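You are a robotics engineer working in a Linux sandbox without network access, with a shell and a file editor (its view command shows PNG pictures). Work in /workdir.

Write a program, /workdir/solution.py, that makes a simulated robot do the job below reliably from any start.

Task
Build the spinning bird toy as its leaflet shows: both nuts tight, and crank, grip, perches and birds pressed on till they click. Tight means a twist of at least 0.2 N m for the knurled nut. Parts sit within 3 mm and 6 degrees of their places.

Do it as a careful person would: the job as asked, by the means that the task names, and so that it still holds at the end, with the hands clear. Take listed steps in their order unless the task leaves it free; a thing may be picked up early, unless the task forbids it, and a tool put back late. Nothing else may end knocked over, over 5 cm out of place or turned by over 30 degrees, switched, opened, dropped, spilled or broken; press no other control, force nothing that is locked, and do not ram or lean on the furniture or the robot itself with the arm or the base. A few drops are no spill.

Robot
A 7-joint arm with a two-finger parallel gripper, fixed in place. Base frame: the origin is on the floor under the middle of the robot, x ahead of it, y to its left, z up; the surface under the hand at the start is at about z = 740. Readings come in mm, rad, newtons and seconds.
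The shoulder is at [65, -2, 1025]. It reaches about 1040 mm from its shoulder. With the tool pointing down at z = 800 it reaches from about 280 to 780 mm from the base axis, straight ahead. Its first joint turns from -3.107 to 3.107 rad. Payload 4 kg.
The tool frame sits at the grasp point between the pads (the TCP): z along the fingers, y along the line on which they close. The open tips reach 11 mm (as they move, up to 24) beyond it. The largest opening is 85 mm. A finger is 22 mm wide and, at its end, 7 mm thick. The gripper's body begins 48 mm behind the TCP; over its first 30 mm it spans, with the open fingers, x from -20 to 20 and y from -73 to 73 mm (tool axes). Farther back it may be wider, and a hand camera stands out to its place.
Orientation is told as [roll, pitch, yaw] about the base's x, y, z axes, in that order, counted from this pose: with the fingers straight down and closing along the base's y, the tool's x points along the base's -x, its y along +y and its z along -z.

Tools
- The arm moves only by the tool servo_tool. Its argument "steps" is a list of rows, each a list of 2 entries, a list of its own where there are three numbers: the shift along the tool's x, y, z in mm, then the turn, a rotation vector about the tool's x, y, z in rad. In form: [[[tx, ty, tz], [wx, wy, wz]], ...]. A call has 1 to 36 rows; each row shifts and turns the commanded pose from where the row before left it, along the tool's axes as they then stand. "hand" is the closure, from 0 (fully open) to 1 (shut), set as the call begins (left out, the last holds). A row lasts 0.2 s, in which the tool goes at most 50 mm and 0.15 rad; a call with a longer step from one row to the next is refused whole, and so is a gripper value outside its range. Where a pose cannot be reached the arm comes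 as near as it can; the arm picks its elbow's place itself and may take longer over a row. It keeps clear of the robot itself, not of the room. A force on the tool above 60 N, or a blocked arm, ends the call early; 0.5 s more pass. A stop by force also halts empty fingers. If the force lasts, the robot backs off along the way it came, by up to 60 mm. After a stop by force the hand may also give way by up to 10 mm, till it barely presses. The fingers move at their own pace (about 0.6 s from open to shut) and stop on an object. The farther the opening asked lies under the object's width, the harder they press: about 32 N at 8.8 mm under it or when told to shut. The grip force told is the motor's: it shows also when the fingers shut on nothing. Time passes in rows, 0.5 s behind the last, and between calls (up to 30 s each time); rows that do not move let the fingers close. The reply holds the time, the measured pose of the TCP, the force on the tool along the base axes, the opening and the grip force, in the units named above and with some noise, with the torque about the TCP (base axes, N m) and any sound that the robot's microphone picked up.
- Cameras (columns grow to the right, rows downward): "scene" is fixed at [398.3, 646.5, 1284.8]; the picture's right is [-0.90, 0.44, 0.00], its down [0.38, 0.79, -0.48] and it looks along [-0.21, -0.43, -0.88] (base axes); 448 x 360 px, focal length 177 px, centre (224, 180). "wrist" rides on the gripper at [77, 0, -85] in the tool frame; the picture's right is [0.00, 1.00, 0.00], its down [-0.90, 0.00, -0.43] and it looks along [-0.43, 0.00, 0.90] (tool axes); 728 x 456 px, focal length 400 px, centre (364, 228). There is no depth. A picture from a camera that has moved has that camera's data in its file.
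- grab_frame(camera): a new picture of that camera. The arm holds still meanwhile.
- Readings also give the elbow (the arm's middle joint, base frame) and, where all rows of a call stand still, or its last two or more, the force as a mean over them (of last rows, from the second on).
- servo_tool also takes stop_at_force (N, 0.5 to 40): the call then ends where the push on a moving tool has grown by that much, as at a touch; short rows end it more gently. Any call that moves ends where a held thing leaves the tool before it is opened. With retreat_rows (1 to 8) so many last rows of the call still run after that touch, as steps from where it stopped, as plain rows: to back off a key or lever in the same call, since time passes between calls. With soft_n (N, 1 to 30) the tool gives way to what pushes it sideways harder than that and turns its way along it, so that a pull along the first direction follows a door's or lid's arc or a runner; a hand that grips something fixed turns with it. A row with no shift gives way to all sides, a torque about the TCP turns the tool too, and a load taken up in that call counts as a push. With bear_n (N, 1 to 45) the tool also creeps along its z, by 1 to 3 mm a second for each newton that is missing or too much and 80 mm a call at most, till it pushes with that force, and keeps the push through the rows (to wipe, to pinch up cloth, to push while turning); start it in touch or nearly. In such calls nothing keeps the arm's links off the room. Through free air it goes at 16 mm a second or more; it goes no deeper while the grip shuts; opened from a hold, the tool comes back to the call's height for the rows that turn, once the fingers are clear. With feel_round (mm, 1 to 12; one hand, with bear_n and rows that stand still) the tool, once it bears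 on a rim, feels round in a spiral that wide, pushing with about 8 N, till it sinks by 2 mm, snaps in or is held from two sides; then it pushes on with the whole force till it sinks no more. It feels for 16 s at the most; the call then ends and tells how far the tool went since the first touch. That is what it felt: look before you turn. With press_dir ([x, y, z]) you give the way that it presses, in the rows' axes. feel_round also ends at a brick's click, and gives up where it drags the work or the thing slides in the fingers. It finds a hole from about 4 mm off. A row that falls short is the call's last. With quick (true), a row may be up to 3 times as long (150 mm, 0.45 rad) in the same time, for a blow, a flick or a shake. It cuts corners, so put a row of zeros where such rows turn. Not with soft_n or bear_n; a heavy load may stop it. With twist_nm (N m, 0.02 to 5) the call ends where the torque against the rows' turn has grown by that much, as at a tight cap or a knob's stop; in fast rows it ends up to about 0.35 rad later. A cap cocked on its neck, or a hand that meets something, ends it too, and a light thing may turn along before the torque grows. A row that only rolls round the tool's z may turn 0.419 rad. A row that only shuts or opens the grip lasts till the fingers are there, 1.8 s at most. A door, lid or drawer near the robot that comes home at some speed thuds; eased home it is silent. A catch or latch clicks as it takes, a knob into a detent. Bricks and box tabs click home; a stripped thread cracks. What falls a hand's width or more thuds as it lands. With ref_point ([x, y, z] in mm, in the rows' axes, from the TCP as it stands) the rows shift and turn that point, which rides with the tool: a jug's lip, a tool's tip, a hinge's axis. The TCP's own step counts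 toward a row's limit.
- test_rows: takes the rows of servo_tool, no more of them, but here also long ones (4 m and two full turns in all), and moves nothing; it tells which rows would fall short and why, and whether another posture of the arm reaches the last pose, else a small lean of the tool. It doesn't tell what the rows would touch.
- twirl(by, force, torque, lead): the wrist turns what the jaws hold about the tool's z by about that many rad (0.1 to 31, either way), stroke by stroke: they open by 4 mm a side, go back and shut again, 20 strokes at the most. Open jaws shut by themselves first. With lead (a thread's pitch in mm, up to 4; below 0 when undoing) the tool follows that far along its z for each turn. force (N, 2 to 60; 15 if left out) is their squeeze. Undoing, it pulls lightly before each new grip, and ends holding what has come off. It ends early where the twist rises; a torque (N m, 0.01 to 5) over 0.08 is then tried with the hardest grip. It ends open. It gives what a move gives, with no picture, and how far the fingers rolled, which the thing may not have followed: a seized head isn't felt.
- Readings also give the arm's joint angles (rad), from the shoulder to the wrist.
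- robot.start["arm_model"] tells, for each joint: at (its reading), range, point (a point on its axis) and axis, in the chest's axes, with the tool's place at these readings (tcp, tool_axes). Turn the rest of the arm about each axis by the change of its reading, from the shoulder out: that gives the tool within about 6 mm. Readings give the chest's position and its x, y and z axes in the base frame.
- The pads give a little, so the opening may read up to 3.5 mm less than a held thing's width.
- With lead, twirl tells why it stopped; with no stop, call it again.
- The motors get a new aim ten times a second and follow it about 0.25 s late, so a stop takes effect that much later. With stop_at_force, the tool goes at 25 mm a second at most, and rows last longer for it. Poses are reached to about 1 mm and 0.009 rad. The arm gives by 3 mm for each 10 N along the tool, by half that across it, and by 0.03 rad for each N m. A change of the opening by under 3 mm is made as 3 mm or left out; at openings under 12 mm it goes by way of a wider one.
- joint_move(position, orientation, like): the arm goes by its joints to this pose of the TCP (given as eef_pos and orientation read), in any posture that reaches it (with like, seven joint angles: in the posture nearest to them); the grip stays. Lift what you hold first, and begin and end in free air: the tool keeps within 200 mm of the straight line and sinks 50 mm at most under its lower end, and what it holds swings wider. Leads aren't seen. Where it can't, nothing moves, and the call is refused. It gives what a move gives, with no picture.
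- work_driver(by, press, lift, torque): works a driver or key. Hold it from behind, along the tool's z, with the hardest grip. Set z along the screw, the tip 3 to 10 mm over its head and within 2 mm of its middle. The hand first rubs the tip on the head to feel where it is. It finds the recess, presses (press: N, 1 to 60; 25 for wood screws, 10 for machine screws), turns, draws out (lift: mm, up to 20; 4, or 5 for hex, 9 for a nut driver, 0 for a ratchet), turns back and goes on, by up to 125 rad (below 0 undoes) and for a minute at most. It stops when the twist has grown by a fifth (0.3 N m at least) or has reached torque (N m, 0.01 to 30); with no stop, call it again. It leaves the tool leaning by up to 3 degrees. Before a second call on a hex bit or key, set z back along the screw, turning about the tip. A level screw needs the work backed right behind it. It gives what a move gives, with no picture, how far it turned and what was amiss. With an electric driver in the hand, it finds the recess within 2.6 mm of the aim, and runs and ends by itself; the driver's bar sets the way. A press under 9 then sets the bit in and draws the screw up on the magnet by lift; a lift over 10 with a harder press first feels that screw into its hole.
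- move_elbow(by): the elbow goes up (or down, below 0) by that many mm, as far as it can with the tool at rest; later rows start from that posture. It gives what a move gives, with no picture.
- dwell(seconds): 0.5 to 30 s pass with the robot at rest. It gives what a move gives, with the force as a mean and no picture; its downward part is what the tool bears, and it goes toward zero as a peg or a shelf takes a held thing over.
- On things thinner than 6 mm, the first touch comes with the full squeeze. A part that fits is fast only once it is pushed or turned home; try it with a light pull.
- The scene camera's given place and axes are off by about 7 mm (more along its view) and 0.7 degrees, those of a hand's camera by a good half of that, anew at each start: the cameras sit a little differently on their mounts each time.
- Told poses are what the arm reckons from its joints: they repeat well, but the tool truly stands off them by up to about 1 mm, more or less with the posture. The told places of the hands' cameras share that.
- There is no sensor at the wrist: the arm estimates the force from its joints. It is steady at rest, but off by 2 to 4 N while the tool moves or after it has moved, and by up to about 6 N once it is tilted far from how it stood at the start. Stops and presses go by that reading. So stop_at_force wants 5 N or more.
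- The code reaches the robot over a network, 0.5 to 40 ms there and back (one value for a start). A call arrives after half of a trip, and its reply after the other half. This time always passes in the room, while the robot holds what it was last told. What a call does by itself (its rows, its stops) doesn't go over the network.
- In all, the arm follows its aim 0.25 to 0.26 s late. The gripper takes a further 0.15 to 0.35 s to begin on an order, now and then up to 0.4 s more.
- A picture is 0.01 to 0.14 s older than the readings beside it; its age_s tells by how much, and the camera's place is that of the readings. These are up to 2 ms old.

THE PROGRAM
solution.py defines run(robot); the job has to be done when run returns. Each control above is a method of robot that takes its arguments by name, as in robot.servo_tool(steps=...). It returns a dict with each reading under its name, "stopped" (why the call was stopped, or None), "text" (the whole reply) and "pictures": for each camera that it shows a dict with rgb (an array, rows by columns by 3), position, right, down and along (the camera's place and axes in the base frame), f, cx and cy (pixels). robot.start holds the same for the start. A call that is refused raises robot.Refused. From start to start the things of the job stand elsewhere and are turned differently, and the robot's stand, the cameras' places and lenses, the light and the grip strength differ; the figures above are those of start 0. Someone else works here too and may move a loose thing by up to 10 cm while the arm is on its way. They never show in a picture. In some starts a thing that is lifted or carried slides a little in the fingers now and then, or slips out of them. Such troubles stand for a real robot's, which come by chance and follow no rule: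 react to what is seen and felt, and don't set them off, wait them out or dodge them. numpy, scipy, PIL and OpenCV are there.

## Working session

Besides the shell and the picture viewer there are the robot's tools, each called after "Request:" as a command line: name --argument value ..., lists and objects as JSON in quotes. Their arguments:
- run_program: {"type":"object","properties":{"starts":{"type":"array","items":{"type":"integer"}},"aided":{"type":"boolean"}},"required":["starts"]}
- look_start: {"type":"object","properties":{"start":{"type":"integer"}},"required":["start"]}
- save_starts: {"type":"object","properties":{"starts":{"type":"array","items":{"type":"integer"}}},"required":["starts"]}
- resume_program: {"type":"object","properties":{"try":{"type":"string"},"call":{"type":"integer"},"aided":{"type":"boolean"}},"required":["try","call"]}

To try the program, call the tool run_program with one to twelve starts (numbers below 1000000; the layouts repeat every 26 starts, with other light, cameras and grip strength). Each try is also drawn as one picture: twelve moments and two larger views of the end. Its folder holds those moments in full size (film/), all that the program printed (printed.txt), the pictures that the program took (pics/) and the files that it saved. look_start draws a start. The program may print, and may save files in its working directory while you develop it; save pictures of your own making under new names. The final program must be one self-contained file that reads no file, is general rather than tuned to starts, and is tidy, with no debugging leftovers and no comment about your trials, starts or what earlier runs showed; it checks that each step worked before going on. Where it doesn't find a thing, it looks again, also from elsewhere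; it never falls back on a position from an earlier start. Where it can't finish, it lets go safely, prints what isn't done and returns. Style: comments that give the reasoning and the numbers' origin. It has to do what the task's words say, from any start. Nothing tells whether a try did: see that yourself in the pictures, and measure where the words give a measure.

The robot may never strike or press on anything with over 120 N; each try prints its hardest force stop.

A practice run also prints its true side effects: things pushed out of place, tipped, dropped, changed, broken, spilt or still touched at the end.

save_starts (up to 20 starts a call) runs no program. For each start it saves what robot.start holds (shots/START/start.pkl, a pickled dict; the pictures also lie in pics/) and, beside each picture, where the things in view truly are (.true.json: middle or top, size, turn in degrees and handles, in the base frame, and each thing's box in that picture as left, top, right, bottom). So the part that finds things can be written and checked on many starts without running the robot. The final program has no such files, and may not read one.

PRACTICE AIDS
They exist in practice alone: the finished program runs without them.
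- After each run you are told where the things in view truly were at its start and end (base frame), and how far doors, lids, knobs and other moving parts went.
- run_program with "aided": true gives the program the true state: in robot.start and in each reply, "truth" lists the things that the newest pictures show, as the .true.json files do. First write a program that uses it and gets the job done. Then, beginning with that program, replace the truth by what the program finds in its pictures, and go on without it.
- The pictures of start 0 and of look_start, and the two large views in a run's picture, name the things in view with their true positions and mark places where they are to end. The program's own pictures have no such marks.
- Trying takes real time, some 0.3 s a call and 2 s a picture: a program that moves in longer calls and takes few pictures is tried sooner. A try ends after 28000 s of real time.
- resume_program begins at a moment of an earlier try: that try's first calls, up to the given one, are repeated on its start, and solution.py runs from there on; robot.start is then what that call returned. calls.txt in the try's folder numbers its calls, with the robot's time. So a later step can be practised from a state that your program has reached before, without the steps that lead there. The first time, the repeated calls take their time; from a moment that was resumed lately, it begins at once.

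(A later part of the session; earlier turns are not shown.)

```bash
cd /workdir && cat src/p8_observe.py
```

```text
# ----------------------------------------------------------------------------------------------
# Looking: the observer moves the hand camera about and keeps track of where everything is
# ----------------------------------------------------------------------------------------------

GOOD_FIT = 0.5       # a right pose lays 0.65 to 0.9 of the outline on edges, a wrong one under 0.4
SCAN_HEIGHT = 340.0  # from here the hand passes over everything, and a nut is still 30 pixels wide


class Observer:
    def __init__(self, robot):
        self.robot, self.arm, self.room, self.kit = robot, Arm(robot), Room(), make_kit()
        self.base = self.kit["base"]
        self.mount_error, self.leaflet = np.eye(4), None
        self.part = self.hold = self.held = None     # what is in the hand, how, and its pose there

    def log(self, *words):  #DEV
        pass  #DEV
  #DEV
    def put(self, part, place):
        part.pose = place
        self.room.clouds[part.name] = carry(place, part.shape.skin()[0])

    def forget(self, part):
        part.pose = None
        self.room.clouds.pop(part.name, None)

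    def put_toy(self, place):
        """Notes a new pose of the base, and so of all that is mounted on it."""
        shift = place @ inv(self.base.pose)
        for part in self.kit.values():
            if part is self.base or part.on_pin:
                self.put(part, shift @ part.pose)

    def loose_parts(self, *without):
        return [part for part in self.kit.values()
                if part is not self.base and not part.on_pin and part not in without]

    def others(self, *without):
        return [(part.shape, part.pose) for part in self.kit.values()
                if part.pose is not None and part is not self.part and part not in without]

    def covers(self, colour=None):
        """The corners of the leaflet and the known parts' pieces, or only of those with that colour."""
        found = leaflet_tiles(self.leaflet)
        for shape, place in self.others():
            rings = [(own, circle(radius, z, x)) for own, x, z, radius, _ in shape.circles]
            found += [carry(place, corners) for own, corners in shape.pieces + rings if colour in (None, own)]
        return found

    # -- getting about

    def snap(self):
        reply = self.robot.grab_frame(camera="wrist")
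        view = View(reply["pictures"]["wrist"], self.arm.width, self.mount_error)
        self.frame = reply  #DEV
        if self.part:
            view.hand[self.part.shape] = view.tool @ self.held
        return view

    def surroundings(self):
        """The points to keep clear of, and those of what is held (in the tool frame)."""
        if self.part is None:
            return self.room.obstacles(), None
        return self.room.obstacles([self.part.name]), carry(self.held, self.part.shape.skin(5.0)[0])

    def travel(self, goal, width=None):
        """Goes to the goal through free air. Returns False if there is no way."""
        arm, (points, load) = self.arm, self.surroundings()
        for poses in ways(self.room, arm.aim, goal, max(arm.width, width or 0), points, load, arm.joints[6]):
            if arm.reaches(poses):
                arm.go(poses, width=width, rest=1)
                return True
        return False

    def look(self, target, distance, wish):
        """A view of the target from where wish, given the directions to the camera, is least."""
        tools, backs = viewpoints(target, distance)
        strains = strain(tools)
        costs = (wish(backs, tools) + 3 * strains ** 2 + 1e3 * (strains > 0.9)
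                 + length(tools[:, :3, 3] - self.arm.aim[:3, 3]) / 300
                 + 0.3 * np.abs(last_joint(tools) - self.arm.joints[6]))
        points, load = self.surroundings()
        around = points[np.abs(length(points - target) - distance / 2 - 20) < distance / 2 - 20] - target
        tries = 0
        for index in np.argsort(costs):
            if costs[index] > 500 or tries == 8:
                break
            along = around @ backs[index]
            if (np.any((along > 0) & (length(around) ** 2 - along ** 2 < 12 ** 2))
                    or min(self.room.clearance(tools[index], OPEN, points, load)) < 12):
                continue
            tries += 1
            if self.travel(tools[index], None if self.part else OPEN):
                return self.snap()
        return None

    def look_round(self, target, distance, count=2, slant=0.4, views=()):
        """So many more views of the target, from directions 40 degrees apart where that can be."""
        views = list(views)
        for _ in range(count):
            def wish(backs, _):
                return 3 * np.abs(angle_between(backs, Z) - slant) + sum(
                    8 * np.maximum(0.7 - angle_between(backs, view.eye - target), 0) for view in views)
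            view = self.look(target, distance, wish) or self.look(target, distance + 70, wish)
            views += [view] if view else []
        if not views:
            raise Trouble("there is no place to look from")
        return views

    def scan(self, across=30.0):
        """Views straight down along the board, so close together that three show each spot."""
        board = self.room.board
        targets = carry(board, [[along, across, 0] for along in np.arange(-440, 441, 110)])
        if length(targets[-1] - self.arm.aim[:3, 3]) < length(targets[0] - self.arm.aim[:3, 3]):
            targets = targets[::-1]
        views = [self.look(target, SCAN_HEIGHT, lambda backs, tools: 4 * angle_between(backs, Z)
                           + 2 * np.abs(tools[:, :3, 1] @ board[:3, 0])) for target in targets]
        return [view for view in views if view]

    def overview(self, headings):
        """Views outwards from a ring that lies higher than anything on the table."""
        arm, views = self.arm, []
        for towards in sorted(rad(headings), reverse=bool(heading(arm.aim[:3, 3]) > 0.3)):
            goal = pose(SHOULDER + 450 * level(towards) + 65 * Z,
                        tool_axes(np.cross(level(towards), Z) * rad(40), towards + np.pi))
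            if not views:    # the planning assumes the elbow up and joints 3 and 5 near zero
                angles = Rotation.from_matrix(goal[:3, :3] @ DOWN).as_euler("xyz")
                try:
                    arm.call("joint_move", position=goal[:3, 3].tolist(), orientation=angles.tolist(),
                             like=[towards, -0.1, 0, 1.7, 0, 0.8, 0])
                except self.robot.Refused:
                    continue
            if self.travel(goal, OPEN):
                views.append(self.snap())
                arm.rebias(views[-1].tool, 1 / len(views))
        return views

    # -- finding things

    def board_chart(self, cell):
        """The board and a strip of the table round it."""
        return Chart(self.room.board, -BOARD_HALF - [130, 80], BOARD_HALF + [130, 150], cell)

    def survey(self):
        """Finds the board, the leaflet and all parts, and calibrates the camera on the base."""
        room, high = self.room, self.overview([70, 35, 0, -35])
        room.board, score = find_board(high)
        if score < 0.015:    # a board in plain sight gives 0.025 to 0.06
            high += self.overview([105, 52, 17, -17, -70])
            room.board, score = find_board(high)
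        if score < 0.01:
            raise Trouble("the work board is not to be seen")
        views = self.scan()
        chart = self.board_chart(4.0)
        room.clouds["leaflet"] = leaflet_cloud(find_leaflet(high + views, room.board), 20)
        room.clouds["unsorted"] = np.vstack([coloured_points(colour, views, chart, np.arange(10, 116, 8))
                                             for colour in PINS])
        close = self.calibrate(find_plank(self.base, views, chart, BASE_HEIGHT))
        for view in high + views:
            view.correct(self.mount_error)
        room.board, _ = find_board(views, room.board)
        self.leaflet = find_leaflet(high + views + close, room.board)
        room.clouds["leaflet"] = leaflet_cloud(self.leaflet, 6)
        self.find_parts(self.loose_parts(), views, self.board_chart(4.0))
        del room.clouds["unsorted"]
        # The board carries wooden pegs and a cradle, up to 13 mm high, that fingertips could meet.
        tops = coloured_points("wood", views, Chart(room.board, 6 - BOARD_HALF, BOARD_HALF - 6, 2.0),
                               (4, 7, 10, 13), self.covers(), 0.5)
        room.clouds["fixtures"] = np.vstack([tops, tops - 4 * Z])
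        self.log("survey", views + high)  #DEV

    def calibrate(self, places):
        """Views of the base with the wrist spun all round give the camera's true seat."""
        self.put(self.base, places[0])
        views = [self.look(places[0][:3, 3], distance, lambda backs, tools: 4 * np.abs(
                 angle_between(backs, Z) - slant) + 3 * np.abs(last_joint(tools) - joint))
                 for joint, slant, distance in ((0, 0.1, 260), (-1.4, 0.7, 200), (-2.4, 0.3, 200),
                                                (-2.4, 0.8, 230), (0, 0.8, 200), (1.4, 0.7, 200),
                                                (2.4, 0.3, 170), (2.4, 0.8, 230))]
        views = [view for view in views if view]
        if len(views) < 4:
            raise Trouble("the base cannot be seen from enough sides")
        mount_error, place, quality = max((calibrate(BASE, place, views) for place in places),
                                          key=lambda found: found[2])
        self.log("calibrate", self.base, quality, place, views)  #DEV
        if quality < 0.6:
            raise Trouble("the views of the base do not agree")
        self.mount_error = mount_error
        for view in views:
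            view.correct(mount_error)
        self.put(self.base, place)
        return views

    def find_parts(self, parts, views, chart, sure=False):
        """Looks for the parts on the chart.

        What is known already is blanked out of the views, so the dull parts come last. A part
        that is still missing may lie on another, or in an odd attitude that fits badly from afar.
        """
        parts = sorted(parts, key=lambda part: {"bridge": -1, "grip": 1, "nut": 2}.get(part.kind, 0))
        for least, on_others in ((0.58, False), (GOOD_FIT, True), (0.3, False))[:3 - sure]:
            for part in parts:
                if part.pose is None:
                    place, quality = self.find_part(part, views, chart, on_others)
                    if quality > least - 0.13 * (part.kind == "nut" and not on_others):
                        self.put(part, self.settled(part, place))

    def find_part(self, part, views, chart, on_others):
        colour, planks = part.shape.colour, []
        hidden = self.covers(colour if on_others and part.kind != "nut" else None)
        if part.kind in ("base", "bridge"):
            planks = [find_plank(part, views, chart, top, hidden)
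                      for top in ((BASE_HEIGHT,) if part is self.base else (15, 45))]
            middles = [carry(places[0], part.shape.middle) for places in planks]
        elif part.kind == "nut":
            if on_others:
                hidden = leaflet_tiles(self.leaflet) + [carry(place, NUT.corners) for shape, place in
                                                        self.others() if shape is NUT]
            middles = round_points(views, chart, hidden, 30 if on_others else 4)[:12 if on_others else 4]
        else:
            heights = np.arange(-7, PERCHES.get(colour, 0) + 50, chart.cell)
            middles = heaps(coloured_points(colour, views, chart, heights, hidden), part.shape.radius + 4)[:5]
        best = None, 0.0
        for index, middle in enumerate(middles):
            near = views_of(middle, views)
            if len(near) > 1 and best[1] < 0.66 and all(length(middle - dud) > 15 for dud in part.duds):
                starts = [planks[index]] if planks else guesses(self.room, part, middle, near)
                place, quality = best_fit(self.room, part, starts, near, self.others(part))
                self.log("candidate", part, quality, place, near)  #DEV
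                # Any edge passes for bare metal, so for a nut the rank by roundness counts too.
                best = max(best, (place, quality - 0.06 * index * (part.kind == "nut")), key=lambda found: found[1])
        return best

    def settled(self, part, place):
        """The pose, set right by the knowledge that a loose part rests on what is under it."""
        if part is self.base:
            return place
        up = place[2, :3]
        rests = [Z, -Z, *part.rests] + [unit(up * [1, 1, 0])] * (part.symmetry == ROUND)
        rest = min(rests, key=lambda rest: angle_between(rest, up))
        # Outlines give the tilt to 2 degrees; that of the short, dark grip only to 6.
        if angle_between(rest, up) < rad(9 if part.kind == "grip" else 3.5):
            middle = pose(part.shape.middle)
            place = place @ middle @ turned(swing(rest, up)) @ inv(middle)
        depth = sunk(self.room, part, place)
        return moved(place, Z * depth) if -1.5 < depth < 3 else place

    def measure(self, part):
        """Looks at a loose part closely. Returns whether it is about where it was thought to be."""
        big = part.kind in ("base", "bridge")
        views, best = [], (part.pose, 0.0)
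        for count, slant in ((2 + big, 0.4), (2, 0.75)):
            views = self.look_round(part.middle(), max(150, 110 + 1.1 * part.shape.radius), count, slant, views)
            starts = [[part.pose, best[0]] + [part.pose @ turned(Z * np.pi)] * big]
            starts = itertools.chain(starts, () if big else guesses(self.room, part, part.middle(), views))
            best = place, quality = best_fit(self.room, part, starts, views, self.others(part))
            self.log("measure", part, quality, place, views)  #DEV
            if not 0.3 < quality < 0.6:    # else more views may settle it
                break
        if quality > GOOD_FIT and part is self.base:
            self.put_toy(place)
        elif quality > GOOD_FIT:
            self.put(part, self.settled(part, place))
        return quality > GOOD_FIT

    def search(self, part):
        """Looks for a part that has gone: first round its last place, then all over the table."""
        old, last = part.pose, None if part.pose is None else part.middle()
        self.forget(part)
        try:
            if last is not None:
                last[2] = self.room.board[2, 3]
                span = 170 + part.shape.radius
                self.find_parts([part], self.look_round(last, SCAN_HEIGHT, 3, 0.35),
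                                Chart(pose(last), (-span, -span), (span, span), 4.0), sure=True)
            if part.pose is None:
                self.find_parts([part], self.scan(-70) + self.scan(130), self.board_chart(4.0))
        finally:
            if part is self.base:    # what is mounted has gone with it
                found, part.pose = part.pose, old
                self.put_toy(old if found is None else found)
        if part.pose is None:
            part.duds = []
            raise Trouble(f"the {part.name} is nowhere to be seen")

    def locate(self, part):
        """Measures where the part is, after a search if it is not where it was."""
        if part.pose is not None and self.measure(part):
            return
        for _ in range(3):
            self.search(part)
            if self.measure(part):
                return
            part.duds.append(part.middle())
        raise Trouble(f"the {part.name} cannot be made out")

    def inspect(self, part, seat):
        """Looks at a part that has been put on. Returns its height above its seat, or None."""
        views = self.look_round(carry(seat, part.shape.middle), max(150, 110 + 0.9 * part.shape.radius),
                                slant=0.8)
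        others, prior = self.others(part), (seat, seat, [0.5, 0.5, 5, 0.005, 0.005, 1])
        places = [moved(seat, Z * up) for up in (0, 4, 8)]
        place, quality = max((fit(part.shape, place, views, (6, 4, 2), others, prior) for place in places),
                             key=lambda found: found[1])
        if quality < GOOD_FIT and part.symmetry < ROUND and part.freedom > 1:    # it may have been spun
            places = [seat @ turned(Z * angle / part.symmetry) for angle in rad(np.arange(0, 360, 20))]
            place, quality = max((fit(part.shape, place, views, (8, 4, 2), others, (place, *prior[1:]))
                                  for place in places), key=lambda found: found[1])
        self.log("inspect", part, quality, place, views)  #DEV
        if quality < 0.35:
            return None
        own = inv(seat) @ place
        self.put(part, seat @ turned(Z * heading(own[:3, 0])))
        return own[2, 3]
```

```bash
cd /workdir && cat src/p9_build.py exp/dev.py exp/e2.py
```

```text
# ----------------------------------------------------------------------------------------------
# The job
# ----------------------------------------------------------------------------------------------

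ATTEMPTS = 7         # for each part
NUT_PITCH = 1.25     # the studs are M8
NUT_TORQUE = 0.3     # N m: the task asks for 0.2, and the wrist's estimate is not exact
GRIPPED_PUSH = 22.0  # N: beyond this a part slides between the pads
FULL_PUSH = 50.0     # N: push fits need up to 45, and the robot stops by itself at 60
PRESSED_ON = ("crank", "grip", "perch", "bird")


class Builder(Observer):
    opening = OPEN   # the opening that has room where the hand last went in

    def up(self):
        return self.base.pose[:3, 2]

    def seats(self, part):
        """The poses in which the part may be mounted."""
        seat = pose(carry(part.parent.pose, part.seat), self.base.pose[:3, :3])
        if part.kind == "gear" and part.name != "green gear":
            # Where the gear before it shows a tooth, this one must show a gap.
            before = self.kit[list(self.kit)[list(self.kit).index(part.name) - 1]]
            phase = heading((inv(self.base.pose) @ before.pose)[:3, 0]) * before.symmetry
            seat = seat @ turned(Z * (np.pi + (np.pi - phase) / part.symmetry))
        return seat @ spins(part.freedom)

    # -- taking and putting down

    def take(self, part, picks):
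        """Takes the part by the first of the picks that there is a way to."""
        arm = self.arm
        for option in picks:
            part.tried.append(option.tool)
            if self.travel(option.tool @ pose(-Z * APPROACH), option.opening):
                break
        else:
            raise Trouble(f"there is no way to the {part.name}")
        self.opening, hold, view = option.opening, option.hold, self.snap()
        # Someone may have moved it meanwhile. If it is merely hard to see, later tries ask less.
        place, quality = fit(part.shape, option.place, [view], (6, 3, 2), self.others(part),
                             (option.place, option.place, [0.4] * 3 + [0.01] * 3))
        self.log("pregrasp", part, quality, place, [view])  #DEV
        if quality < 0.48 - 0.06 * len(part.tried):
            raise Trouble(f"the {part.name} is no longer where it was")
        goal = place @ hold.tool
        arm.go([goal @ pose(-Z * 12)])
        if arm.feel_to(goal, 8) > 3:
            raise Trouble(f"something is in the way at the {part.name}")
        arm.follow([], width=0, rest=1, touch=True)
        self.log("closed", part, arm.width, apart(arm.tool, goal), arm.force)  #DEV
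        if not -5 < arm.width - hold.width < 2.5:
            raise Trouble(f"the fingers missed the {part.name}")
        self.part, self.hold, self.held = part, hold, inv(hold.tool)
        self.check_hold()
        arm.go([moved(arm.aim, Z * LIFT)], step=10, rest=1)
        self.check_hold()

    def has_dropped(self):
        return self.arm.width < 0.55 * self.hold.width

    def check_hold(self):
        """Sees how the part sits in the fingers. Returns the view."""
        part, view, others = self.part, self.snap(), self.others()
        if self.has_dropped():
            raise Trouble(f"the {part.name} has slipped out")
        expected = view.tool @ self.held
        pads = view.tool @ pose(Z * (tip_reach(self.arm.width) - 6))
        place, quality = fit(part.shape, expected, [view], (8, 5, 3, 2), others,
                             (expected, pads, [0.6, 0.6, 0.6, 0.015, 0.04, 0.015]))
        # It may have slid down the pads or swung between them; that must fit clearly better.
        down = -Z + pads[:3, 1] * pads[2, 1]
        starts = [moved(pads @ turned(Y * turn) @ inv(pads) @ expected, down * drop)
                  for turn in rad([0, -6, 6, -14, 14]) for drop in (0, 3, 7)]
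        slid = max((fit(part.shape, start, [view], (8, 4, 2), others,
                        (start, pads, [2, 0.5, 2, 0.015, 0.1, 0.015])) for start in starts),
                   key=lambda found: found[1])
        self.log("slid", part, quality, slid[1])  #DEV
        if slid[1] > max(quality + 0.08, 0.42):
            place, quality = slid
        self.log("hold", part, quality, place, [view])  #DEV
        self.held, view.hand[part.shape] = inv(view.tool) @ place, place
        return view

    def present_hold(self):
        hold = copy.copy(self.hold)
        hold.tool = inv(self.held)
        return hold

    def let_go(self, place):
        """Opens the fingers on a part that has been set down in that pose, and backs off."""
        self.arm.follow([], width=self.opening, rest=1, touch=True)
        self.put(self.part, place)
        self.part.tried, self.part = [], None
        self.arm.go([self.arm.aim @ pose(-Z * APPROACH)], step=15)

    def put_down(self, option):
        arm = self.arm
        if option is None or not self.travel(moved(option.place @ inv(self.held), Z * 20)):
            raise Trouble(f"there is no way to put the {self.part.name} down")
        self.check_hold()
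        goal = option.place @ inv(self.held)
        arm.go([moved(goal, Z * 7)])
        arm.feel_to(moved(goal, -Z * 0.5), 6)
        self.opening = option.opening
        self.let_go(arm.tool @ self.held)

    def move_part(self, part, ends):
        """Lays the part down in a free place, if it can be so that one of the holds can be had there."""
        plan = staging_plan(self.room, part, ends)
        if plan:
            self.take(part, [plan[0]])
            self.put_down(plan[1])
            return True
        picks = direct_picks(self.room, part, part.same_poses(), dict.fromkeys(part.holds, 0))
        if picks:
            self.take(part, picks)
            self.put_down(parking_option(self.room, part, self.present_hold()))
        return bool(picks)

    def set_aside(self, part):
        self.log("aside", part)  #DEV
        self.locate(part)
        return self.move_part(part, {hold: 0 for hold in part.holds if hold.final})

    def make_room(self, point, without):
        """Sets aside the loose part that is most in the way there: tall ones count as nearer."""
        def nearness(part):
            cloud = self.room.clouds[part.name]
            return np.min(length((cloud - point)[:, :2]) - 0.8 * (cloud[:, 2] - TABLE_Z))
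        parts = sorted((part for part in self.loose_parts(without) if part.pose is not None), key=nearness)
        if not any(self.set_aside(part) for part in parts[:3] if nearness(part) < 70):
            raise Trouble(f"there is no room to work with the {without.name}")

    def fetch(self, part):
        """Gets the part into a hold in which it can be mounted, laying it down anew if need be."""
        for _ in range(6):
            self.locate(part)
            seats, ends = self.seats(part), {}
            for hold in part.holds:
                for option in mounting_options(self.room, part, hold, seats)[:1] if hold.final else ():
                    ends[hold] = option.cost - hold.cost
            picks = direct_picks(self.room, part, part.same_poses(), ends)
            self.log("plan", part, len(ends), [(o.cost, o.opening, o.tool[:3, 2]) for o in picks])  #DEV
            if picks:
                return self.take(part, picks)
            if not ends:
                self.make_room(seats[0][:3, 3], part)
            elif not self.move_part(part, ends):
                self.make_room(part.middle(), part)
        raise Trouble(f"the {part.name} will not lie so that it can be mounted")

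    def place_base(self):
        """The nuts need the hand upright over both studs; a base too far out for that is fetched nearer."""
        base = self.base
        if stud_strain(base.pose) < 0.72:
            return
        self.locate(base)
        places = base_places(self.room, base)
        if not len(places):
            self.make_room(self.room.board[:3, 3], base)
            raise Trouble("there was no room for the base")
        self.take(base, direct_picks(self.room, base, base.same_poses(), dict.fromkeys(base.holds, 0)))
        points = self.room.obstacles([base.name])
        self.put_down(next((option for place in places for option in best_options(
            self.room, options(self.room, [self.present_hold()], place[None]), points, RELEASE_MARGINS, 20)), None))
        self.locate(base)

    # -- mounting

    def line_up(self, part):
        """Brings the held part just above its pin and checks both. Returns the seat to aim for."""
        parent, doubted = part.parent, False
        for _ in range(5):
            found = mounting_options(self.room, part, self.present_hold(), self.seats(part))
            # Once near, it keeps to the seat that it is over.
            found.sort(key=lambda option: not self.is_near(option.tool))
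            option = next((option for option in found
                           if self.travel(moved(option.tool, self.up() * (part.entry + HOVER)))), None)
            if option is None:
                raise Trouble(f"there is no way to the {part.name}'s place")
            view = self.check_hold()
            tilt = 0.008 if parent.kind == "perch" else 0.002    # a gear has some play on its pin
            place, quality = fit(parent.shape, parent.pose, [view], (6, 3, 2), self.others(parent),
                                 (parent.pose, parent.pose, [0.3, 0.3, 0.1, tilt, tilt, 0.01]))
            self.log("parent", parent, quality, place, [view])  #DEV
            if quality < 0.35 and not doubted:
                doubted = True
                self.locate(self.base)
                continue
            distance, angle = apart(option.tool @ self.held, option.place)
            if distance < 2.5 and angle < rad(4):
                self.opening = option.opening
                shift = carry(place, part.seat) - carry(parent.pose, part.seat)
                return moved(option.place, shift * (quality > 0.35))
        raise Trouble(f"the {part.name} does not keep still in the fingers")

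    def is_near(self, tool):
        distance, angle = apart(tool, self.arm.tool)
        return distance < 60 and angle < 0.35

    def height(self, seat):
        """How far the held part is above its seat, going by the arm."""
        return (inv(seat) @ self.arm.tool @ self.held)[2, 3]

    def slide_on(self, part):
        """Lowers the held part onto its pin as far as it goes lightly. Returns its seat."""
        arm = self.arm
        for attempt in range(3):
            seat, up = self.line_up(part), self.up()
            tool = seat @ inv(self.held)
            # Gears and bridge go right down; the others are on once their hole has taken the pin.
            on = 2.5 if part.kind in ("gear", "bridge") else part.entry - 3
            arm.go([moved(tool, up * (part.entry + 2))], rest=1)
            arm.feel_to(moved(tool, -up * 1.2), 7)
            self.state("down", tool)  #DEV
            if self.height(seat) > on:
                self.wriggle(part, seat, on)
            if self.height(seat) < on:
                return seat
            arm.go([moved(tool, up * (part.entry + HOVER))], step=5, rest=1)
        raise Trouble(f"the {part.name} will not go onto its pin")

    def wriggle(self, part, seat, on):
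        """Tries again a little to each side, and with a gear's teeth a little either way round."""
        arm, up = self.arm, self.up()
        if part.kind == "gear" and self.height(seat) < 10:
            tries = [seat @ turned(Z * TURN / part.symmetry * share) for share in (0.2, -0.2, 0.4, -0.4)]
        else:
            tries = [moved(seat, level(angle) * 1.8) for angle in rad([0, 180, 60, 240, 120, 300])]
        for place in tries:
            tool = place @ inv(self.held)
            arm.follow([moved(tool, up * (self.height(seat) + 2))], step=3, turn_step=0.06, touch=True)
            arm.feel_to(moved(tool, -up * 1.2), 7)
            self.state("wriggle", tool)  #DEV
            if self.height(seat) < on:
                return

    def press(self, most, travel):
        """Pushes down along the pins till a click, that force or that travel; then eases off.

        The arm gives about 1 mm for each newton, partly sideways, which is steered against.
        """
        arm, up = self.arm, self.up()
        clicks, start, force = arm.clicks, arm.tool, arm.force @ up
        for _ in range(24):
            gone = arm.tool[:3, 3] - start[:3, 3]
            if arm.clicks > clicks or arm.force @ up - min(force, 0) > most or -gone @ up > travel:
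                break
            if not arm.follow([moved(arm.aim, -up * 2.5 - 0.6 * (gone - up * (gone @ up)))], step=1.5, touch=True):
                break
            self.state("press", start)  #DEV
        arm.follow([pose(start[:3, 3] + up * ((arm.tool[:3, 3] - start[:3, 3]) @ up), start[:3, :3])],
                   step=8, touch=True)

    def reach_in(self, part, holds, margins):
        """Brings the empty hand in line with one of these holds on a mounted part. Returns its pose."""
        places = part.same_poses()
        for option in best_options(self.room, options(self.room, holds, places),
                                   self.room.obstacles([part.name]), margins, 0, 5):
            if self.travel(option.tool @ pose(-Z * APPROACH), option.opening):
                self.opening = option.opening
                self.arm.go([option.tool @ pose(-Z * 12)], rest=1)
                return option.tool
        raise Trouble(f"there is no way to the {part.name}")

    def press_home(self, part):
        """Presses on the part's top with the shut fingertips, which can push harder than a grip."""
        arm, clicks = self.arm, self.arm.clicks
        tool = self.reach_in(part, part.presses, [0.1])
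        arm.feel_to(moved(tool, -self.up() * 3), 7)
        self.state("top", tool)  #DEV
        if arm.clicks == clicks:
            self.press(FULL_PUSH, 10)
        part.fast = arm.clicks > clicks
        arm.go([arm.aim @ pose(-Z * APPROACH)], step=15)

    def clear_sweep(self, nut):
        """Sets aside what the hand would hit as it spins the nut."""
        tools = self.seats(nut) @ nut.holds[0].tool
        for part in self.loose_parts(nut):
            if part.pose is not None and min(self.room.clearance(tool, 42, self.room.clouds[part.name])[0]
                                             for tool in tools) < 6:
                if not self.set_aside(part):
                    raise Trouble(f"the {part.name} is in the way of the nuts")

    def tighten(self, nut):
        """Spins the nut, which the fingers are round, down its stud till the torque is reached."""
        arm = self.arm
        for _ in range(6):    # it takes 6 or 7 turns, and a call makes about 2.5
            stopped = arm.call("twirl", by=31, lead=NUT_PITCH, torque=NUT_TORQUE, force=15)["stopped"]
            self.state("twirl", nut.pose @ nut.holds[0].tool)  #DEV
            if stopped and "torque asked" in stopped:
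                nut.fast = True
                break
        arm.follow([], width=self.opening, rest=1, touch=True)
        arm.go([arm.aim @ pose(-Z * APPROACH)], step=15)

    def undo(self, nut):
        """Takes off a nut that has jammed above its seat."""
        self.arm.feel_to(self.reach_in(nut, nut.holds[:1], RELEASE_MARGINS), 8)
        for _ in range(4):
            if self.arm.call("twirl", by=-31, lead=-NUT_PITCH, force=15)["stopped"]:
                break
        self.arm.follow([], width=self.opening, rest=1, touch=True)
        self.arm.go([self.arm.aim @ pose(-Z * APPROACH)], step=15)

    def mount(self, part):
        """Does whatever is still to do for this part, and checks that it sits right."""
        arm = self.arm
        if not part.on_pin:
            if self.part is not part:
                if part.kind == "nut":
                    self.clear_sweep(part)
                self.fetch(part)
            clicks = arm.clicks
            seat = self.slide_on(part)
            if part.kind == "nut":
                self.put(part, seat)
                self.part, part.on_pin = None, True
                self.tighten(part)
            else:
                if part.kind in PRESSED_ON and arm.clicks == clicks:
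                    self.press(GRIPPED_PUSH, self.height(seat) + 2.5)
                part.on_pin = True
                try:
                    self.let_go(seat)
                finally:
                    part.fast = arm.clicks > clicks
        elif part.kind == "nut" and not part.fast:
            arm.feel_to(self.reach_in(part, part.holds[:1], RELEASE_MARGINS), 8)
            self.tighten(part)
        for last in (False, True):
            height = self.inspect(part, part.pose)
            if part.fast and part.kind in PRESSED_ON:    # the click is the surest sign
                return
            if height is None or height > part.entry - 2.5:
                part.on_pin = part.fast = False
                raise Trouble(f"the {part.name} is not on its pin")
            if part.kind not in PRESSED_ON or last:
                break
            self.press_home(part)
        if part.kind == "nut" and not part.fast:
            raise Trouble(f"the {part.name} is not tight yet")
        if height > (0.7 if part.kind in PRESSED_ON else 2.0):
            if part.kind == "nut":
                self.undo(part)
            self.put(part, moved(part.pose, self.up() * height))
            part.on_pin = part.fast = False
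            raise Trouble(f"the {part.name} sits {height:.1f} mm too high")

    # -- when things go wrong

    def recover(self, keep):
        """Gets the hand clear. With keep, a part that is still held stays in it for another try."""
        arm = self.arm
        if self.part and self.has_dropped():
            self.put(self.part, arm.tool @ self.held)
            self.part.tried, self.part = [], None
        if self.part is None:
            arm.follow([], width=self.opening, rest=1, touch=True)
            arm.follow([arm.aim @ pose(-Z * APPROACH)], step=15)
            return
        arm.follow([moved(arm.aim, Z * LIFT)], step=10)
        if not keep:
            self.check_hold()
            self.put_down(parking_option(self.room, self.part, self.present_hold()))

    def look_again(self):
        """Finds the toy and all loose parts anew."""
        self.locate(self.base)
        views = self.scan()
        for part in self.loose_parts():
            self.forget(part)
        self.find_parts(self.loose_parts(), views, self.board_chart(4.0))

    def persist(self, step, *arguments):
        """Runs a step again and again, with more thorough recovery each time, till it has worked."""
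        for attempt in range(ATTEMPTS):
            try:
                if attempt:
                    self.recover(keep=attempt == 1 and self.part in arguments)
                if attempt in (3, 5) and self.leaflet is not None:
                    self.look_again()
                return step(*arguments)
            except (Trouble, self.robot.Refused) as trouble:
                self.log("TROUBLE", str(trouble), self.arm.reply["stopped"])  #DEV
                last = trouble
        raise Trouble(str(last))

    def build(self):
        self.persist(self.survey)
        self.persist(self.place_base)
        for part in list(self.kit.values())[1:]:
            self.checkpoint(part.name)  #DEV
            self.persist(self.mount, part)

    def withdraw(self):
        """Puts down whatever is held, and lifts the hand well clear of everything."""
        for step in (lambda: self.part and self.recover(keep=False),
                     lambda: self.travel(within_span(moved(self.arm.aim, Z * max(
                         TABLE_Z + 300 - self.arm.aim[2, 3], 0))))):
            try:
                step()
            except (Trouble, self.robot.Refused) as trouble:
                print(f"While getting clear: {trouble}.")
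import pickle,time,sys,traceback
np.set_printoptions(precision=2,suppress=True,linewidth=200)
class Dev(Builder):
    pics=[]; tries=0
    def snap(self):
        v=super().snap(); p=dict(self.frame['pictures']['wrist']); p.update(width=self.arm.width,tool=self.arm.tool,m=self.mount_error,tag='',truth=None)
        p['rgb']=cv2.imencode('.png',p['rgb'])[1]; v.index=len(self.pics); self.pics.append(p); return v
    def log(self,what,*w):
        t=f"{self.arm.reply['time']:.0f} {what}"
        if len(w)==4 and isinstance(w[3],list) and w[3] and isinstance(w[3][0],View):
            part,q,place,views=w; ref=views[0].tool@self.held if what=='hold' else part.pose if part.pose is not None else place
            d=inv(views[0].tool if what=='hold' else np.eye(4))[:3,:3]; m=part.shape.middle
            if what=='candidate' and q<0.45: return
            print(t,part.name,f'q{q:.2f}','at',np.round(carry(place,m)).astype(int),'d',np.round(d@(place[:3,3]-ref[:3,3]),1),np.round(np.degrees(d@rotvec(place@inv(ref))),1),f'tilt {np.degrees(np.arccos(np.clip(place[2,2],-1,1))):.1f}','pics',[v.index for v in views],getattr(self,'extra',''))
            self.extra=''
            for v in views: self.pics[v.index]['tag']+=f'{what} {part.name} {q:.2f};'; self.pics[v.index].setdefault('fits',[]).append((part.name,place))
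        elif what=='slid': self.extra=f'tight {w[1]:.2f} loose {w[2]:.2f}'+(' SLID' if w[2]>max(w[1]+0.08,0.42) else '')
        elif what=='survey': print(t,'missing',[n for n,p in self.kit.items() if p.pose is None],'board',self.room.board[:2,3],np.degrees(heading(self.room.board[:3,0])).round(1),'leaflet',carry(inv(self.room.board),self.leaflet[:3,3]),'strain',stud_strain(self.base.pose).round(2))
        elif what=='plan': print(t,w[0].name,w[1],[(round(float(c),1),o,np.round(z,2).tolist()) for c,o,z in w[2][:1]])
        else: print(t,*[x.name if isinstance(x,Part) else np.round(x,2) if isinstance(x,(float,tuple,np.ndarray)) else x for x in w])
        sys.stdout.flush()
    def checkpoint(self,tag):
        self.arm.follow([])
        print('CHECKPOINT',tag,self.arm.reply['time'],f'cpu {time.process_time():.0f}')
        pickle.dump(dict(time=self.arm.reply['time'],q=self.arm.joints,parts={n:(p.pose,p.on_pin,p.fast) for n,p in self.kit.items()},room=(self.room.board,self.room.clouds,self.leaflet),m=self.mount_error,arm=(self.arm.aim,self.arm.doubt,self.arm.bias),tag=tag),open(f'ck_{tag}.pkl'.replace(' ','_'),'wb'))
    def restore(self):
        import glob
        if self.robot.start['time']<1: return None
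        C=[pickle.load(open(f,'rb')) for f in glob.glob('/workdir/runs/*/ck_*.pkl')]
        c=min(C,key=lambda c:abs(c['time']-self.robot.start['time'])*0.01+length(c['q']-self.arm.joints))
        print('restored',c['tag'],c['time'],self.robot.start['time'],length(c['q']-self.arm.joints))
        for n,v in c['parts'].items(): self.kit[n].pose,self.kit[n].on_pin,self.kit[n].fast=v
        self.room.board,self.room.clouds,self.leaflet=c['room']; self.mount_error=c['m']; self.arm.aim,self.arm.doubt,self.arm.bias=c['arm']; self.arm.read(self.robot.start)
        return c['tag']
    def save(self): pickle.dump(dict(pics=self.pics),open('pics.pkl','wb'))
    def state(self,tag,goal=None):
        a=self.arm; r=a.reply; self.log(tag,'pos',np.round(a.tool[:3,3]-goal[:3,3],1),'F',np.round(a.force,1),'w',a.width,(r['stopped'] or '')[:60],[l for l in r['text'].splitlines() if not l.startswith(('time','eef','orient','ft_','torque','grip_','joint a','elbow','chest','joints allow','stopped','mean f'))])
def dev_run(robot,cls=Dev,until=None):
    b=cls(robot); real=sys.stdout; sys.stdout=open('log.txt','w'); msg='done'
    try:
        tag=b.restore()
        if tag is None: b.persist(b.survey); b.persist(b.place_base)
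        names=list(b.kit)[1:]
        for n in names[names.index(tag) if tag else 0:]:
            b.checkpoint(n)
            if n==until: break
            b.persist(b.mount,b.kit[n])
    except Exception as e: traceback.print_exc(file=sys.stdout); msg=repr(e)
    try: b.withdraw()
    except Exception as e: traceback.print_exc(file=sys.stdout)
    b.save(); print('END',msg,b.arm.reply['time']); sys.stdout.flush(); sys.stdout=real; print(msg)
def run(robot): dev_run(robot)
```

```bash
cd /workdir && cat src/p7_find.py; ls runs; ls runs/016_start118 | head -40
```

```text
# ----------------------------------------------------------------------------------------------
# Finding things: pictures are laid onto planes, and there they agree only on what lies in them
# ----------------------------------------------------------------------------------------------

class Chart:
    """A grid of square cells in the x-y plane of a frame."""

    def __init__(self, frame, low, high, cell):
        self.corner, self.cell = frame @ pose([*low, 0]), cell
        self.size = tuple(int((b - a) / cell) + 1 for a, b in zip(low, high))

    def lay(self, view, image, up=0.0):
        seen = inv(view.camera) @ self.corner @ pose(Z * up)
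        lens = np.array([[view.focal, 0, view.centre[0]], [0, view.focal, view.centre[1]], [0, 0, 1]])
        return cv2.warpPerspective(image, lens @ (seen[:3, [0, 1, 3]] * [self.cell, self.cell, 1]),
                                   self.size, flags=cv2.INTER_LINEAR | cv2.WARP_INVERSE_MAP)

    def mean(self, layers, up=0.0, least=1):
        """The mean of the layers in each cell that at least so many of them show, else 0."""
        total, count = np.moveaxis(sum(self.lay(view, image, up) for view, image in layers), -1, 0)
        return np.where(count > least - 0.5, total / np.maximum(count, 0.5), 0)

    def points(self, rows, columns, up=0.0):
        return carry(self.corner, np.stack(np.broadcast_arrays(columns * self.cell, rows * self.cell, up), -1))


def layers_of(views, image_of, hidden=()):
    """For each view an image and where it counts: not on the fingers, nor on the hidden points."""
    layers = []
    for view in views:
        counts = np.ones(view.rgb.shape[:2], np.float32)
        hand = [carry(place, piece) for shape, place in view.hand.items() for _, piece in shape.pieces]
        for corners in hand + list(hidden):
            if np.all((corners - view.eye) @ view.camera[:3, 2] > 5):
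                hull = cv2.convexHull(view.project(corners).astype(np.int32))
                cv2.fillConvexPoly(counts, hull, 0)
        counts = cv2.erode(counts, np.ones((9, 9)))
        layers.append((view, np.dstack([image_of(view) * counts, counts]).astype(np.float32)))
    return layers


def brightness(view, black=10):
    return np.log(view.rgb.mean(axis=2) + black)


def contrast(view, fine=1.5, coarse=9.0):
    """Brightness against the near surroundings, so that soft shadows drop out."""
    light = brightness(view)
    return np.clip(cv2.GaussianBlur(light, (0, 0), fine) - cv2.GaussianBlur(light, (0, 0), coarse), -0.1, 0.1)


def roundness(view):
    """High on a nut: a grey spot where edges of all directions lie close together."""
    light = cv2.GaussianBlur(brightness(view, 80), (0, 0), 0.9)    # dark, grainy spots count less
    slopes = np.dstack([cv2.Sobel(light, -1, 1, 0), cv2.Sobel(light, -1, 0, 1)])
    strength = length(slopes)[..., None]
    x, y = np.moveaxis(slopes * strength / (strength ** 2 + 0.22 ** 2), -1, 0)
    xx, xy, yy = (cv2.GaussianBlur(product, (0, 0), 7.5) for product in (x * x, x * y, y * y))
    coloured = cv2.GaussianBlur(hue_and_saturation(view.rgb)[1], (0, 0), 3)
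    return ((xx + yy) / 2 - np.hypot((xx - yy) / 2, xy)) * np.clip((0.33 - coloured) / 0.12, 0, 1)


def find_rectangle(chart, image, half, rim, yaws):
    """The pose of the rectangle that is brightest just inside its edge, against just outside."""
    reach = int((length(half) + rim) / chart.cell) + 1
    y, x = np.mgrid[-reach:reach + 1, -reach:reach + 1] * chart.cell
    found = []
    for yaw in yaws:
        cos, sin = np.cos(yaw), np.sin(yaw)
        out = np.maximum(np.abs(x * cos + y * sin) - half[0], np.abs(y * cos - x * sin) - half[1])
        kernel = (np.clip(-out / chart.cell, -1, 1) * (np.abs(out) < rim)).astype(np.float32)
        scores = cv2.filter2D(image, -1, kernel / np.abs(kernel).sum(), borderType=cv2.BORDER_CONSTANT)
        _, score, _, (column, row) = cv2.minMaxLoc(scores)
        found.append((score, pose(chart.points(row, column), chart.corner[:3, :3] @ rot(Z * yaw))))
    return max(found, key=lambda item: item[0])[::-1]


def find_board(views, near=None):
    """The dark board on the light table, with y pointing away from the robot; and a score."""
    layers = layers_of(views, contrast)
    if near is None:
        chart = Chart(pose(Z * (TABLE_Z + BOARD_THICK)), (-200, -1000), (1200, 1000), 5.0)
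        near, _ = find_rectangle(chart, -chart.mean(layers), BOARD_HALF, 12, rad(np.arange(0, 180, 1.5)))
    chart = Chart(near, -BOARD_HALF - 40, BOARD_HALF + 40, 1.5)
    board, score = find_rectangle(chart, -chart.mean(layers), BOARD_HALF, 6, rad(np.arange(-1.5, 1.6, 0.25)))
    return board @ turned(Z * np.pi * (board[:3, 1] @ (board[:3, 3] - SHOULDER) < 0)), score


# The leaflet stands beyond the board and leans back; its face is 420 x 306 mm, at 60 degrees.
LEAFLET_HALF, LEAFLET_LONG, LEAFLET_SLOPE = 210.0, 306.0, rad(60)


def find_leaflet(views, board):
    """The middle of the leaflet's lower edge: on its plane all views show the same print."""
    layers = layers_of(views, lambda view: contrast(view, 2.0, 6.0))
    found = []
    for across in np.arange(195, 360, 5):
        for yaw in rad(np.arange(-14, 15, 2)):
            frame = board @ pose([0, across, -BOARD_THICK], rot(Z * yaw) @ rot(X * LEAFLET_SLOPE))
            chart = Chart(frame, (-480, 12), (480, 140), 4.0)
            laid = np.array([chart.lay(view, image) for view, image in layers])
            values, count = laid[..., 0], laid[..., 1].sum(axis=0)
            agree = (values.sum(axis=0) ** 2 - (values ** 2).sum(axis=0)) / np.maximum(count, 1)
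            sums = np.convolve(agree.sum(axis=0) - 0.01, np.ones(int(2 * LEAFLET_HALF / chart.cell)), "same")
            found.append((sums.max(), frame @ pose(X * (np.argmax(sums) * chart.cell - 480))))
    return max(found, key=lambda item: item[0])[1]


def leaflet_cloud(frame, doubt):
    """Points on its face, taken wider (the print ends before the paper) and nearer by the doubt."""
    half = LEAFLET_HALF + 20 + doubt
    face = np.mgrid[-half:half + 1:10, -doubt:LEAFLET_LONG + 10:10, 0:1].reshape(3, -1).T
    return carry(frame, face + Z * doubt)


def leaflet_tiles(frame):
    """Its face in pieces, to blank out: it shows drawings of all the parts."""
    return [carry(frame, [x, y, 0] + CORNERS * [96, 80, 0])
            for x in np.arange(-240, 240, 96) for y in np.arange(0, LEAFLET_LONG, 80)]


def find_plank(part, views, chart, top, hidden=()):
    """Poses to try for base or bridge: the rectangle of its colour, either way round."""
    layers = layers_of(views, lambda view: view.mask(part.shape.colour), hidden)
    corners = part.shape.pieces[0][1]
    place, _ = find_rectangle(chart, chart.mean(layers, top), corners[:, :2].max(axis=0), 14,
                              rad(np.arange(0, 180, 2)))
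    return list(moved(place, Z * (top - corners[:, 2].max())) @ spins(2))


def coloured_points(colour, views, chart, heights, hidden=(), share=0.68):
    """The points of space that show this colour in nearly all of the views that see them."""
    layers = layers_of(views, lambda view: view.mask(colour), hidden)
    return np.vstack([chart.points(*np.nonzero(chart.mean(layers, up, 2) > share), up) for up in heights])


def round_points(views, chart, hidden, up):
    """The middles of small, round, grey things, the most marked first."""
    image = chart.mean(layers_of(views, roundness, hidden), up, 2).astype(np.float32)
    image = cv2.GaussianBlur(image, (0, 0), 4 / chart.cell)
    span = int(24 / chart.cell) | 1
    rows, columns = np.nonzero((image == cv2.dilate(image, np.ones((span, span)))) & (image > 0.04))
    order = np.argsort(-image[rows, columns])
    return chart.points(rows[order], columns[order], up)


def heaps(points, radius, least=8):
    """The middles of the heaps of about that radius among the points, the biggest first."""
    middles, free = [], np.ones(len(points), bool)
    crowds = cKDTree(points).query_ball_point(points, radius / 2, return_length=True)
    while free.any():
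        seed = np.argmax(crowds * free)
        middle = points[seed]
        for _ in range(5):
            near = free & (length(points - middle) < radius)
            middle = points[near].mean(axis=0)
        middles += [(near.sum(), middle)] * int(near.sum() >= least)
        free &= ~near
        free[seed] = False
    return [middle for _, middle in sorted(middles, key=lambda item: -item[0])]


def guesses(room, part, middle, views):
    """Lists of poses to start a fit from, for a part that lies round that middle: the likely first."""
    shape = part.shape
    if part.kind == "nut":
        tilts = [level(a) * tilt for tilt in (0.75, 1.5) for a in np.arange(8) * TURN / 8]
        for turns in ([0 * Z], [X * np.pi] + tilts):
            yield [pose(middle, rot(turn)) @ pose(-shape.middle) for turn in turns]
        return
    # The silhouette tells little about the phase of a gear's teeth, so three are tried.
    phases = spins(3 * part.symmetry)[:3] if part.kind == "gear" else spins(1)
    resting = []
    for up in part.rests:
        height = shape.centroid @ up - (shape.corners @ up).min()
        at = blob_middle(shape.colour, middle, shape.radius + 2, views, room.floor(middle) + height)
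        resting.append(pose(at) @ spins(36) @ turned(swing(up, Z)) @ pose(-shape.centroid))
    free = pose(blob_middle(shape.colour, middle, shape.radius + 2, views)) @ TURNS @ pose(-shape.centroid)
    for places, count, spread in ((np.concatenate(resting), 4, [1.5, 1.5, 0.3, 0.03, 0.03, 0.08]),
                                  (free, 10, [2, 2, 2, 0.12, 0.12, 0.12])):
        found = rough_poses(shape, places, views, -(-count // len(phases)), spread)
        yield [place @ phase for place in found for phase in phases]


def sunk(room, part, place):
    """How far the part would lie under the floor in that pose."""
    points = carry(place, part.shape.skin()[0])
    return (room.floor(points, -3) - points[:, 2]).max()


def best_fit(room, part, groups, views, others):
    """The best fit from the groups of poses, of which later ones are only tried if need be.

    Views from one side leave the depth unsure, so sinking into the floor or floating counts
    against a pose. A cylinder is also tried end for end.
    """
    def tried(place, reaches):
        place, quality = fit(part.shape, place, views, reaches, others)
        depth = sunk(room, part, place)
        return place, quality - np.clip(0.02 * (depth - 4), 0, 0.4) - np.clip(0.01 * (-depth - 6), 0, 0.1)

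    best = None, -1.0
    for places in groups:
        fits = sorted((tried(place, (8, 5)) for place in places), key=lambda found: -found[1])
        places = [place for place, _ in fits[:3]]
        if part.symmetry == ROUND:
            middle = pose(part.shape.middle)
            places = places[:2] + [place @ middle @ turned(X * np.pi) @ inv(middle) for place in places[:2]]
        best = max([best] + [tried(place, (6, 4, 3, 2)) for place in places], key=lambda found: found[1])
        if best[1] > 0.65:
            break
    return best


def views_of(middle, views, count=3):
    """The nearest few views that show the point well."""
    shown = [view for view in views if view.inside(view.project(middle), 15)
             and not view.blocked(unit([middle - view.eye]), length([middle - view.eye]), view.hand.items())[0]]
    return sorted(shown, key=lambda view: length(view.eye - middle))[:count]
002_start1
004_start18
005_start1
006_start21
007_start15
008_start100
008_start106
009_start100
009_start106
010_start104
010_start106
010_start112
010_start113
010_start114
010_start116
010_start118
010_start121
010_start123
010_start128
011_start104
011_start118
012_start104
013_start104
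013_start118
014_start104
014_start118
014_start128
015_start104
015_start116
015_start118
015_start128
016_start104
016_start116
016_start118
016_start128
calls.txt
ck_blue_bird.pkl
ck_blue_gear.pkl
ck_blue_perch.pkl
ck_bridge.pkl
ck_crank.pkl
ck_first_nut.pkl
ck_green_gear.pkl
ck_grip.pkl
ck_red_gear.pkl
ck_red_perch.pkl
ck_second_nut.pkl
ck_yellow_gear.pkl
ck_yellow_perch.pkl
film
film.png
log.txt
pics
pics.pkl
printed.txt
solution.py
```

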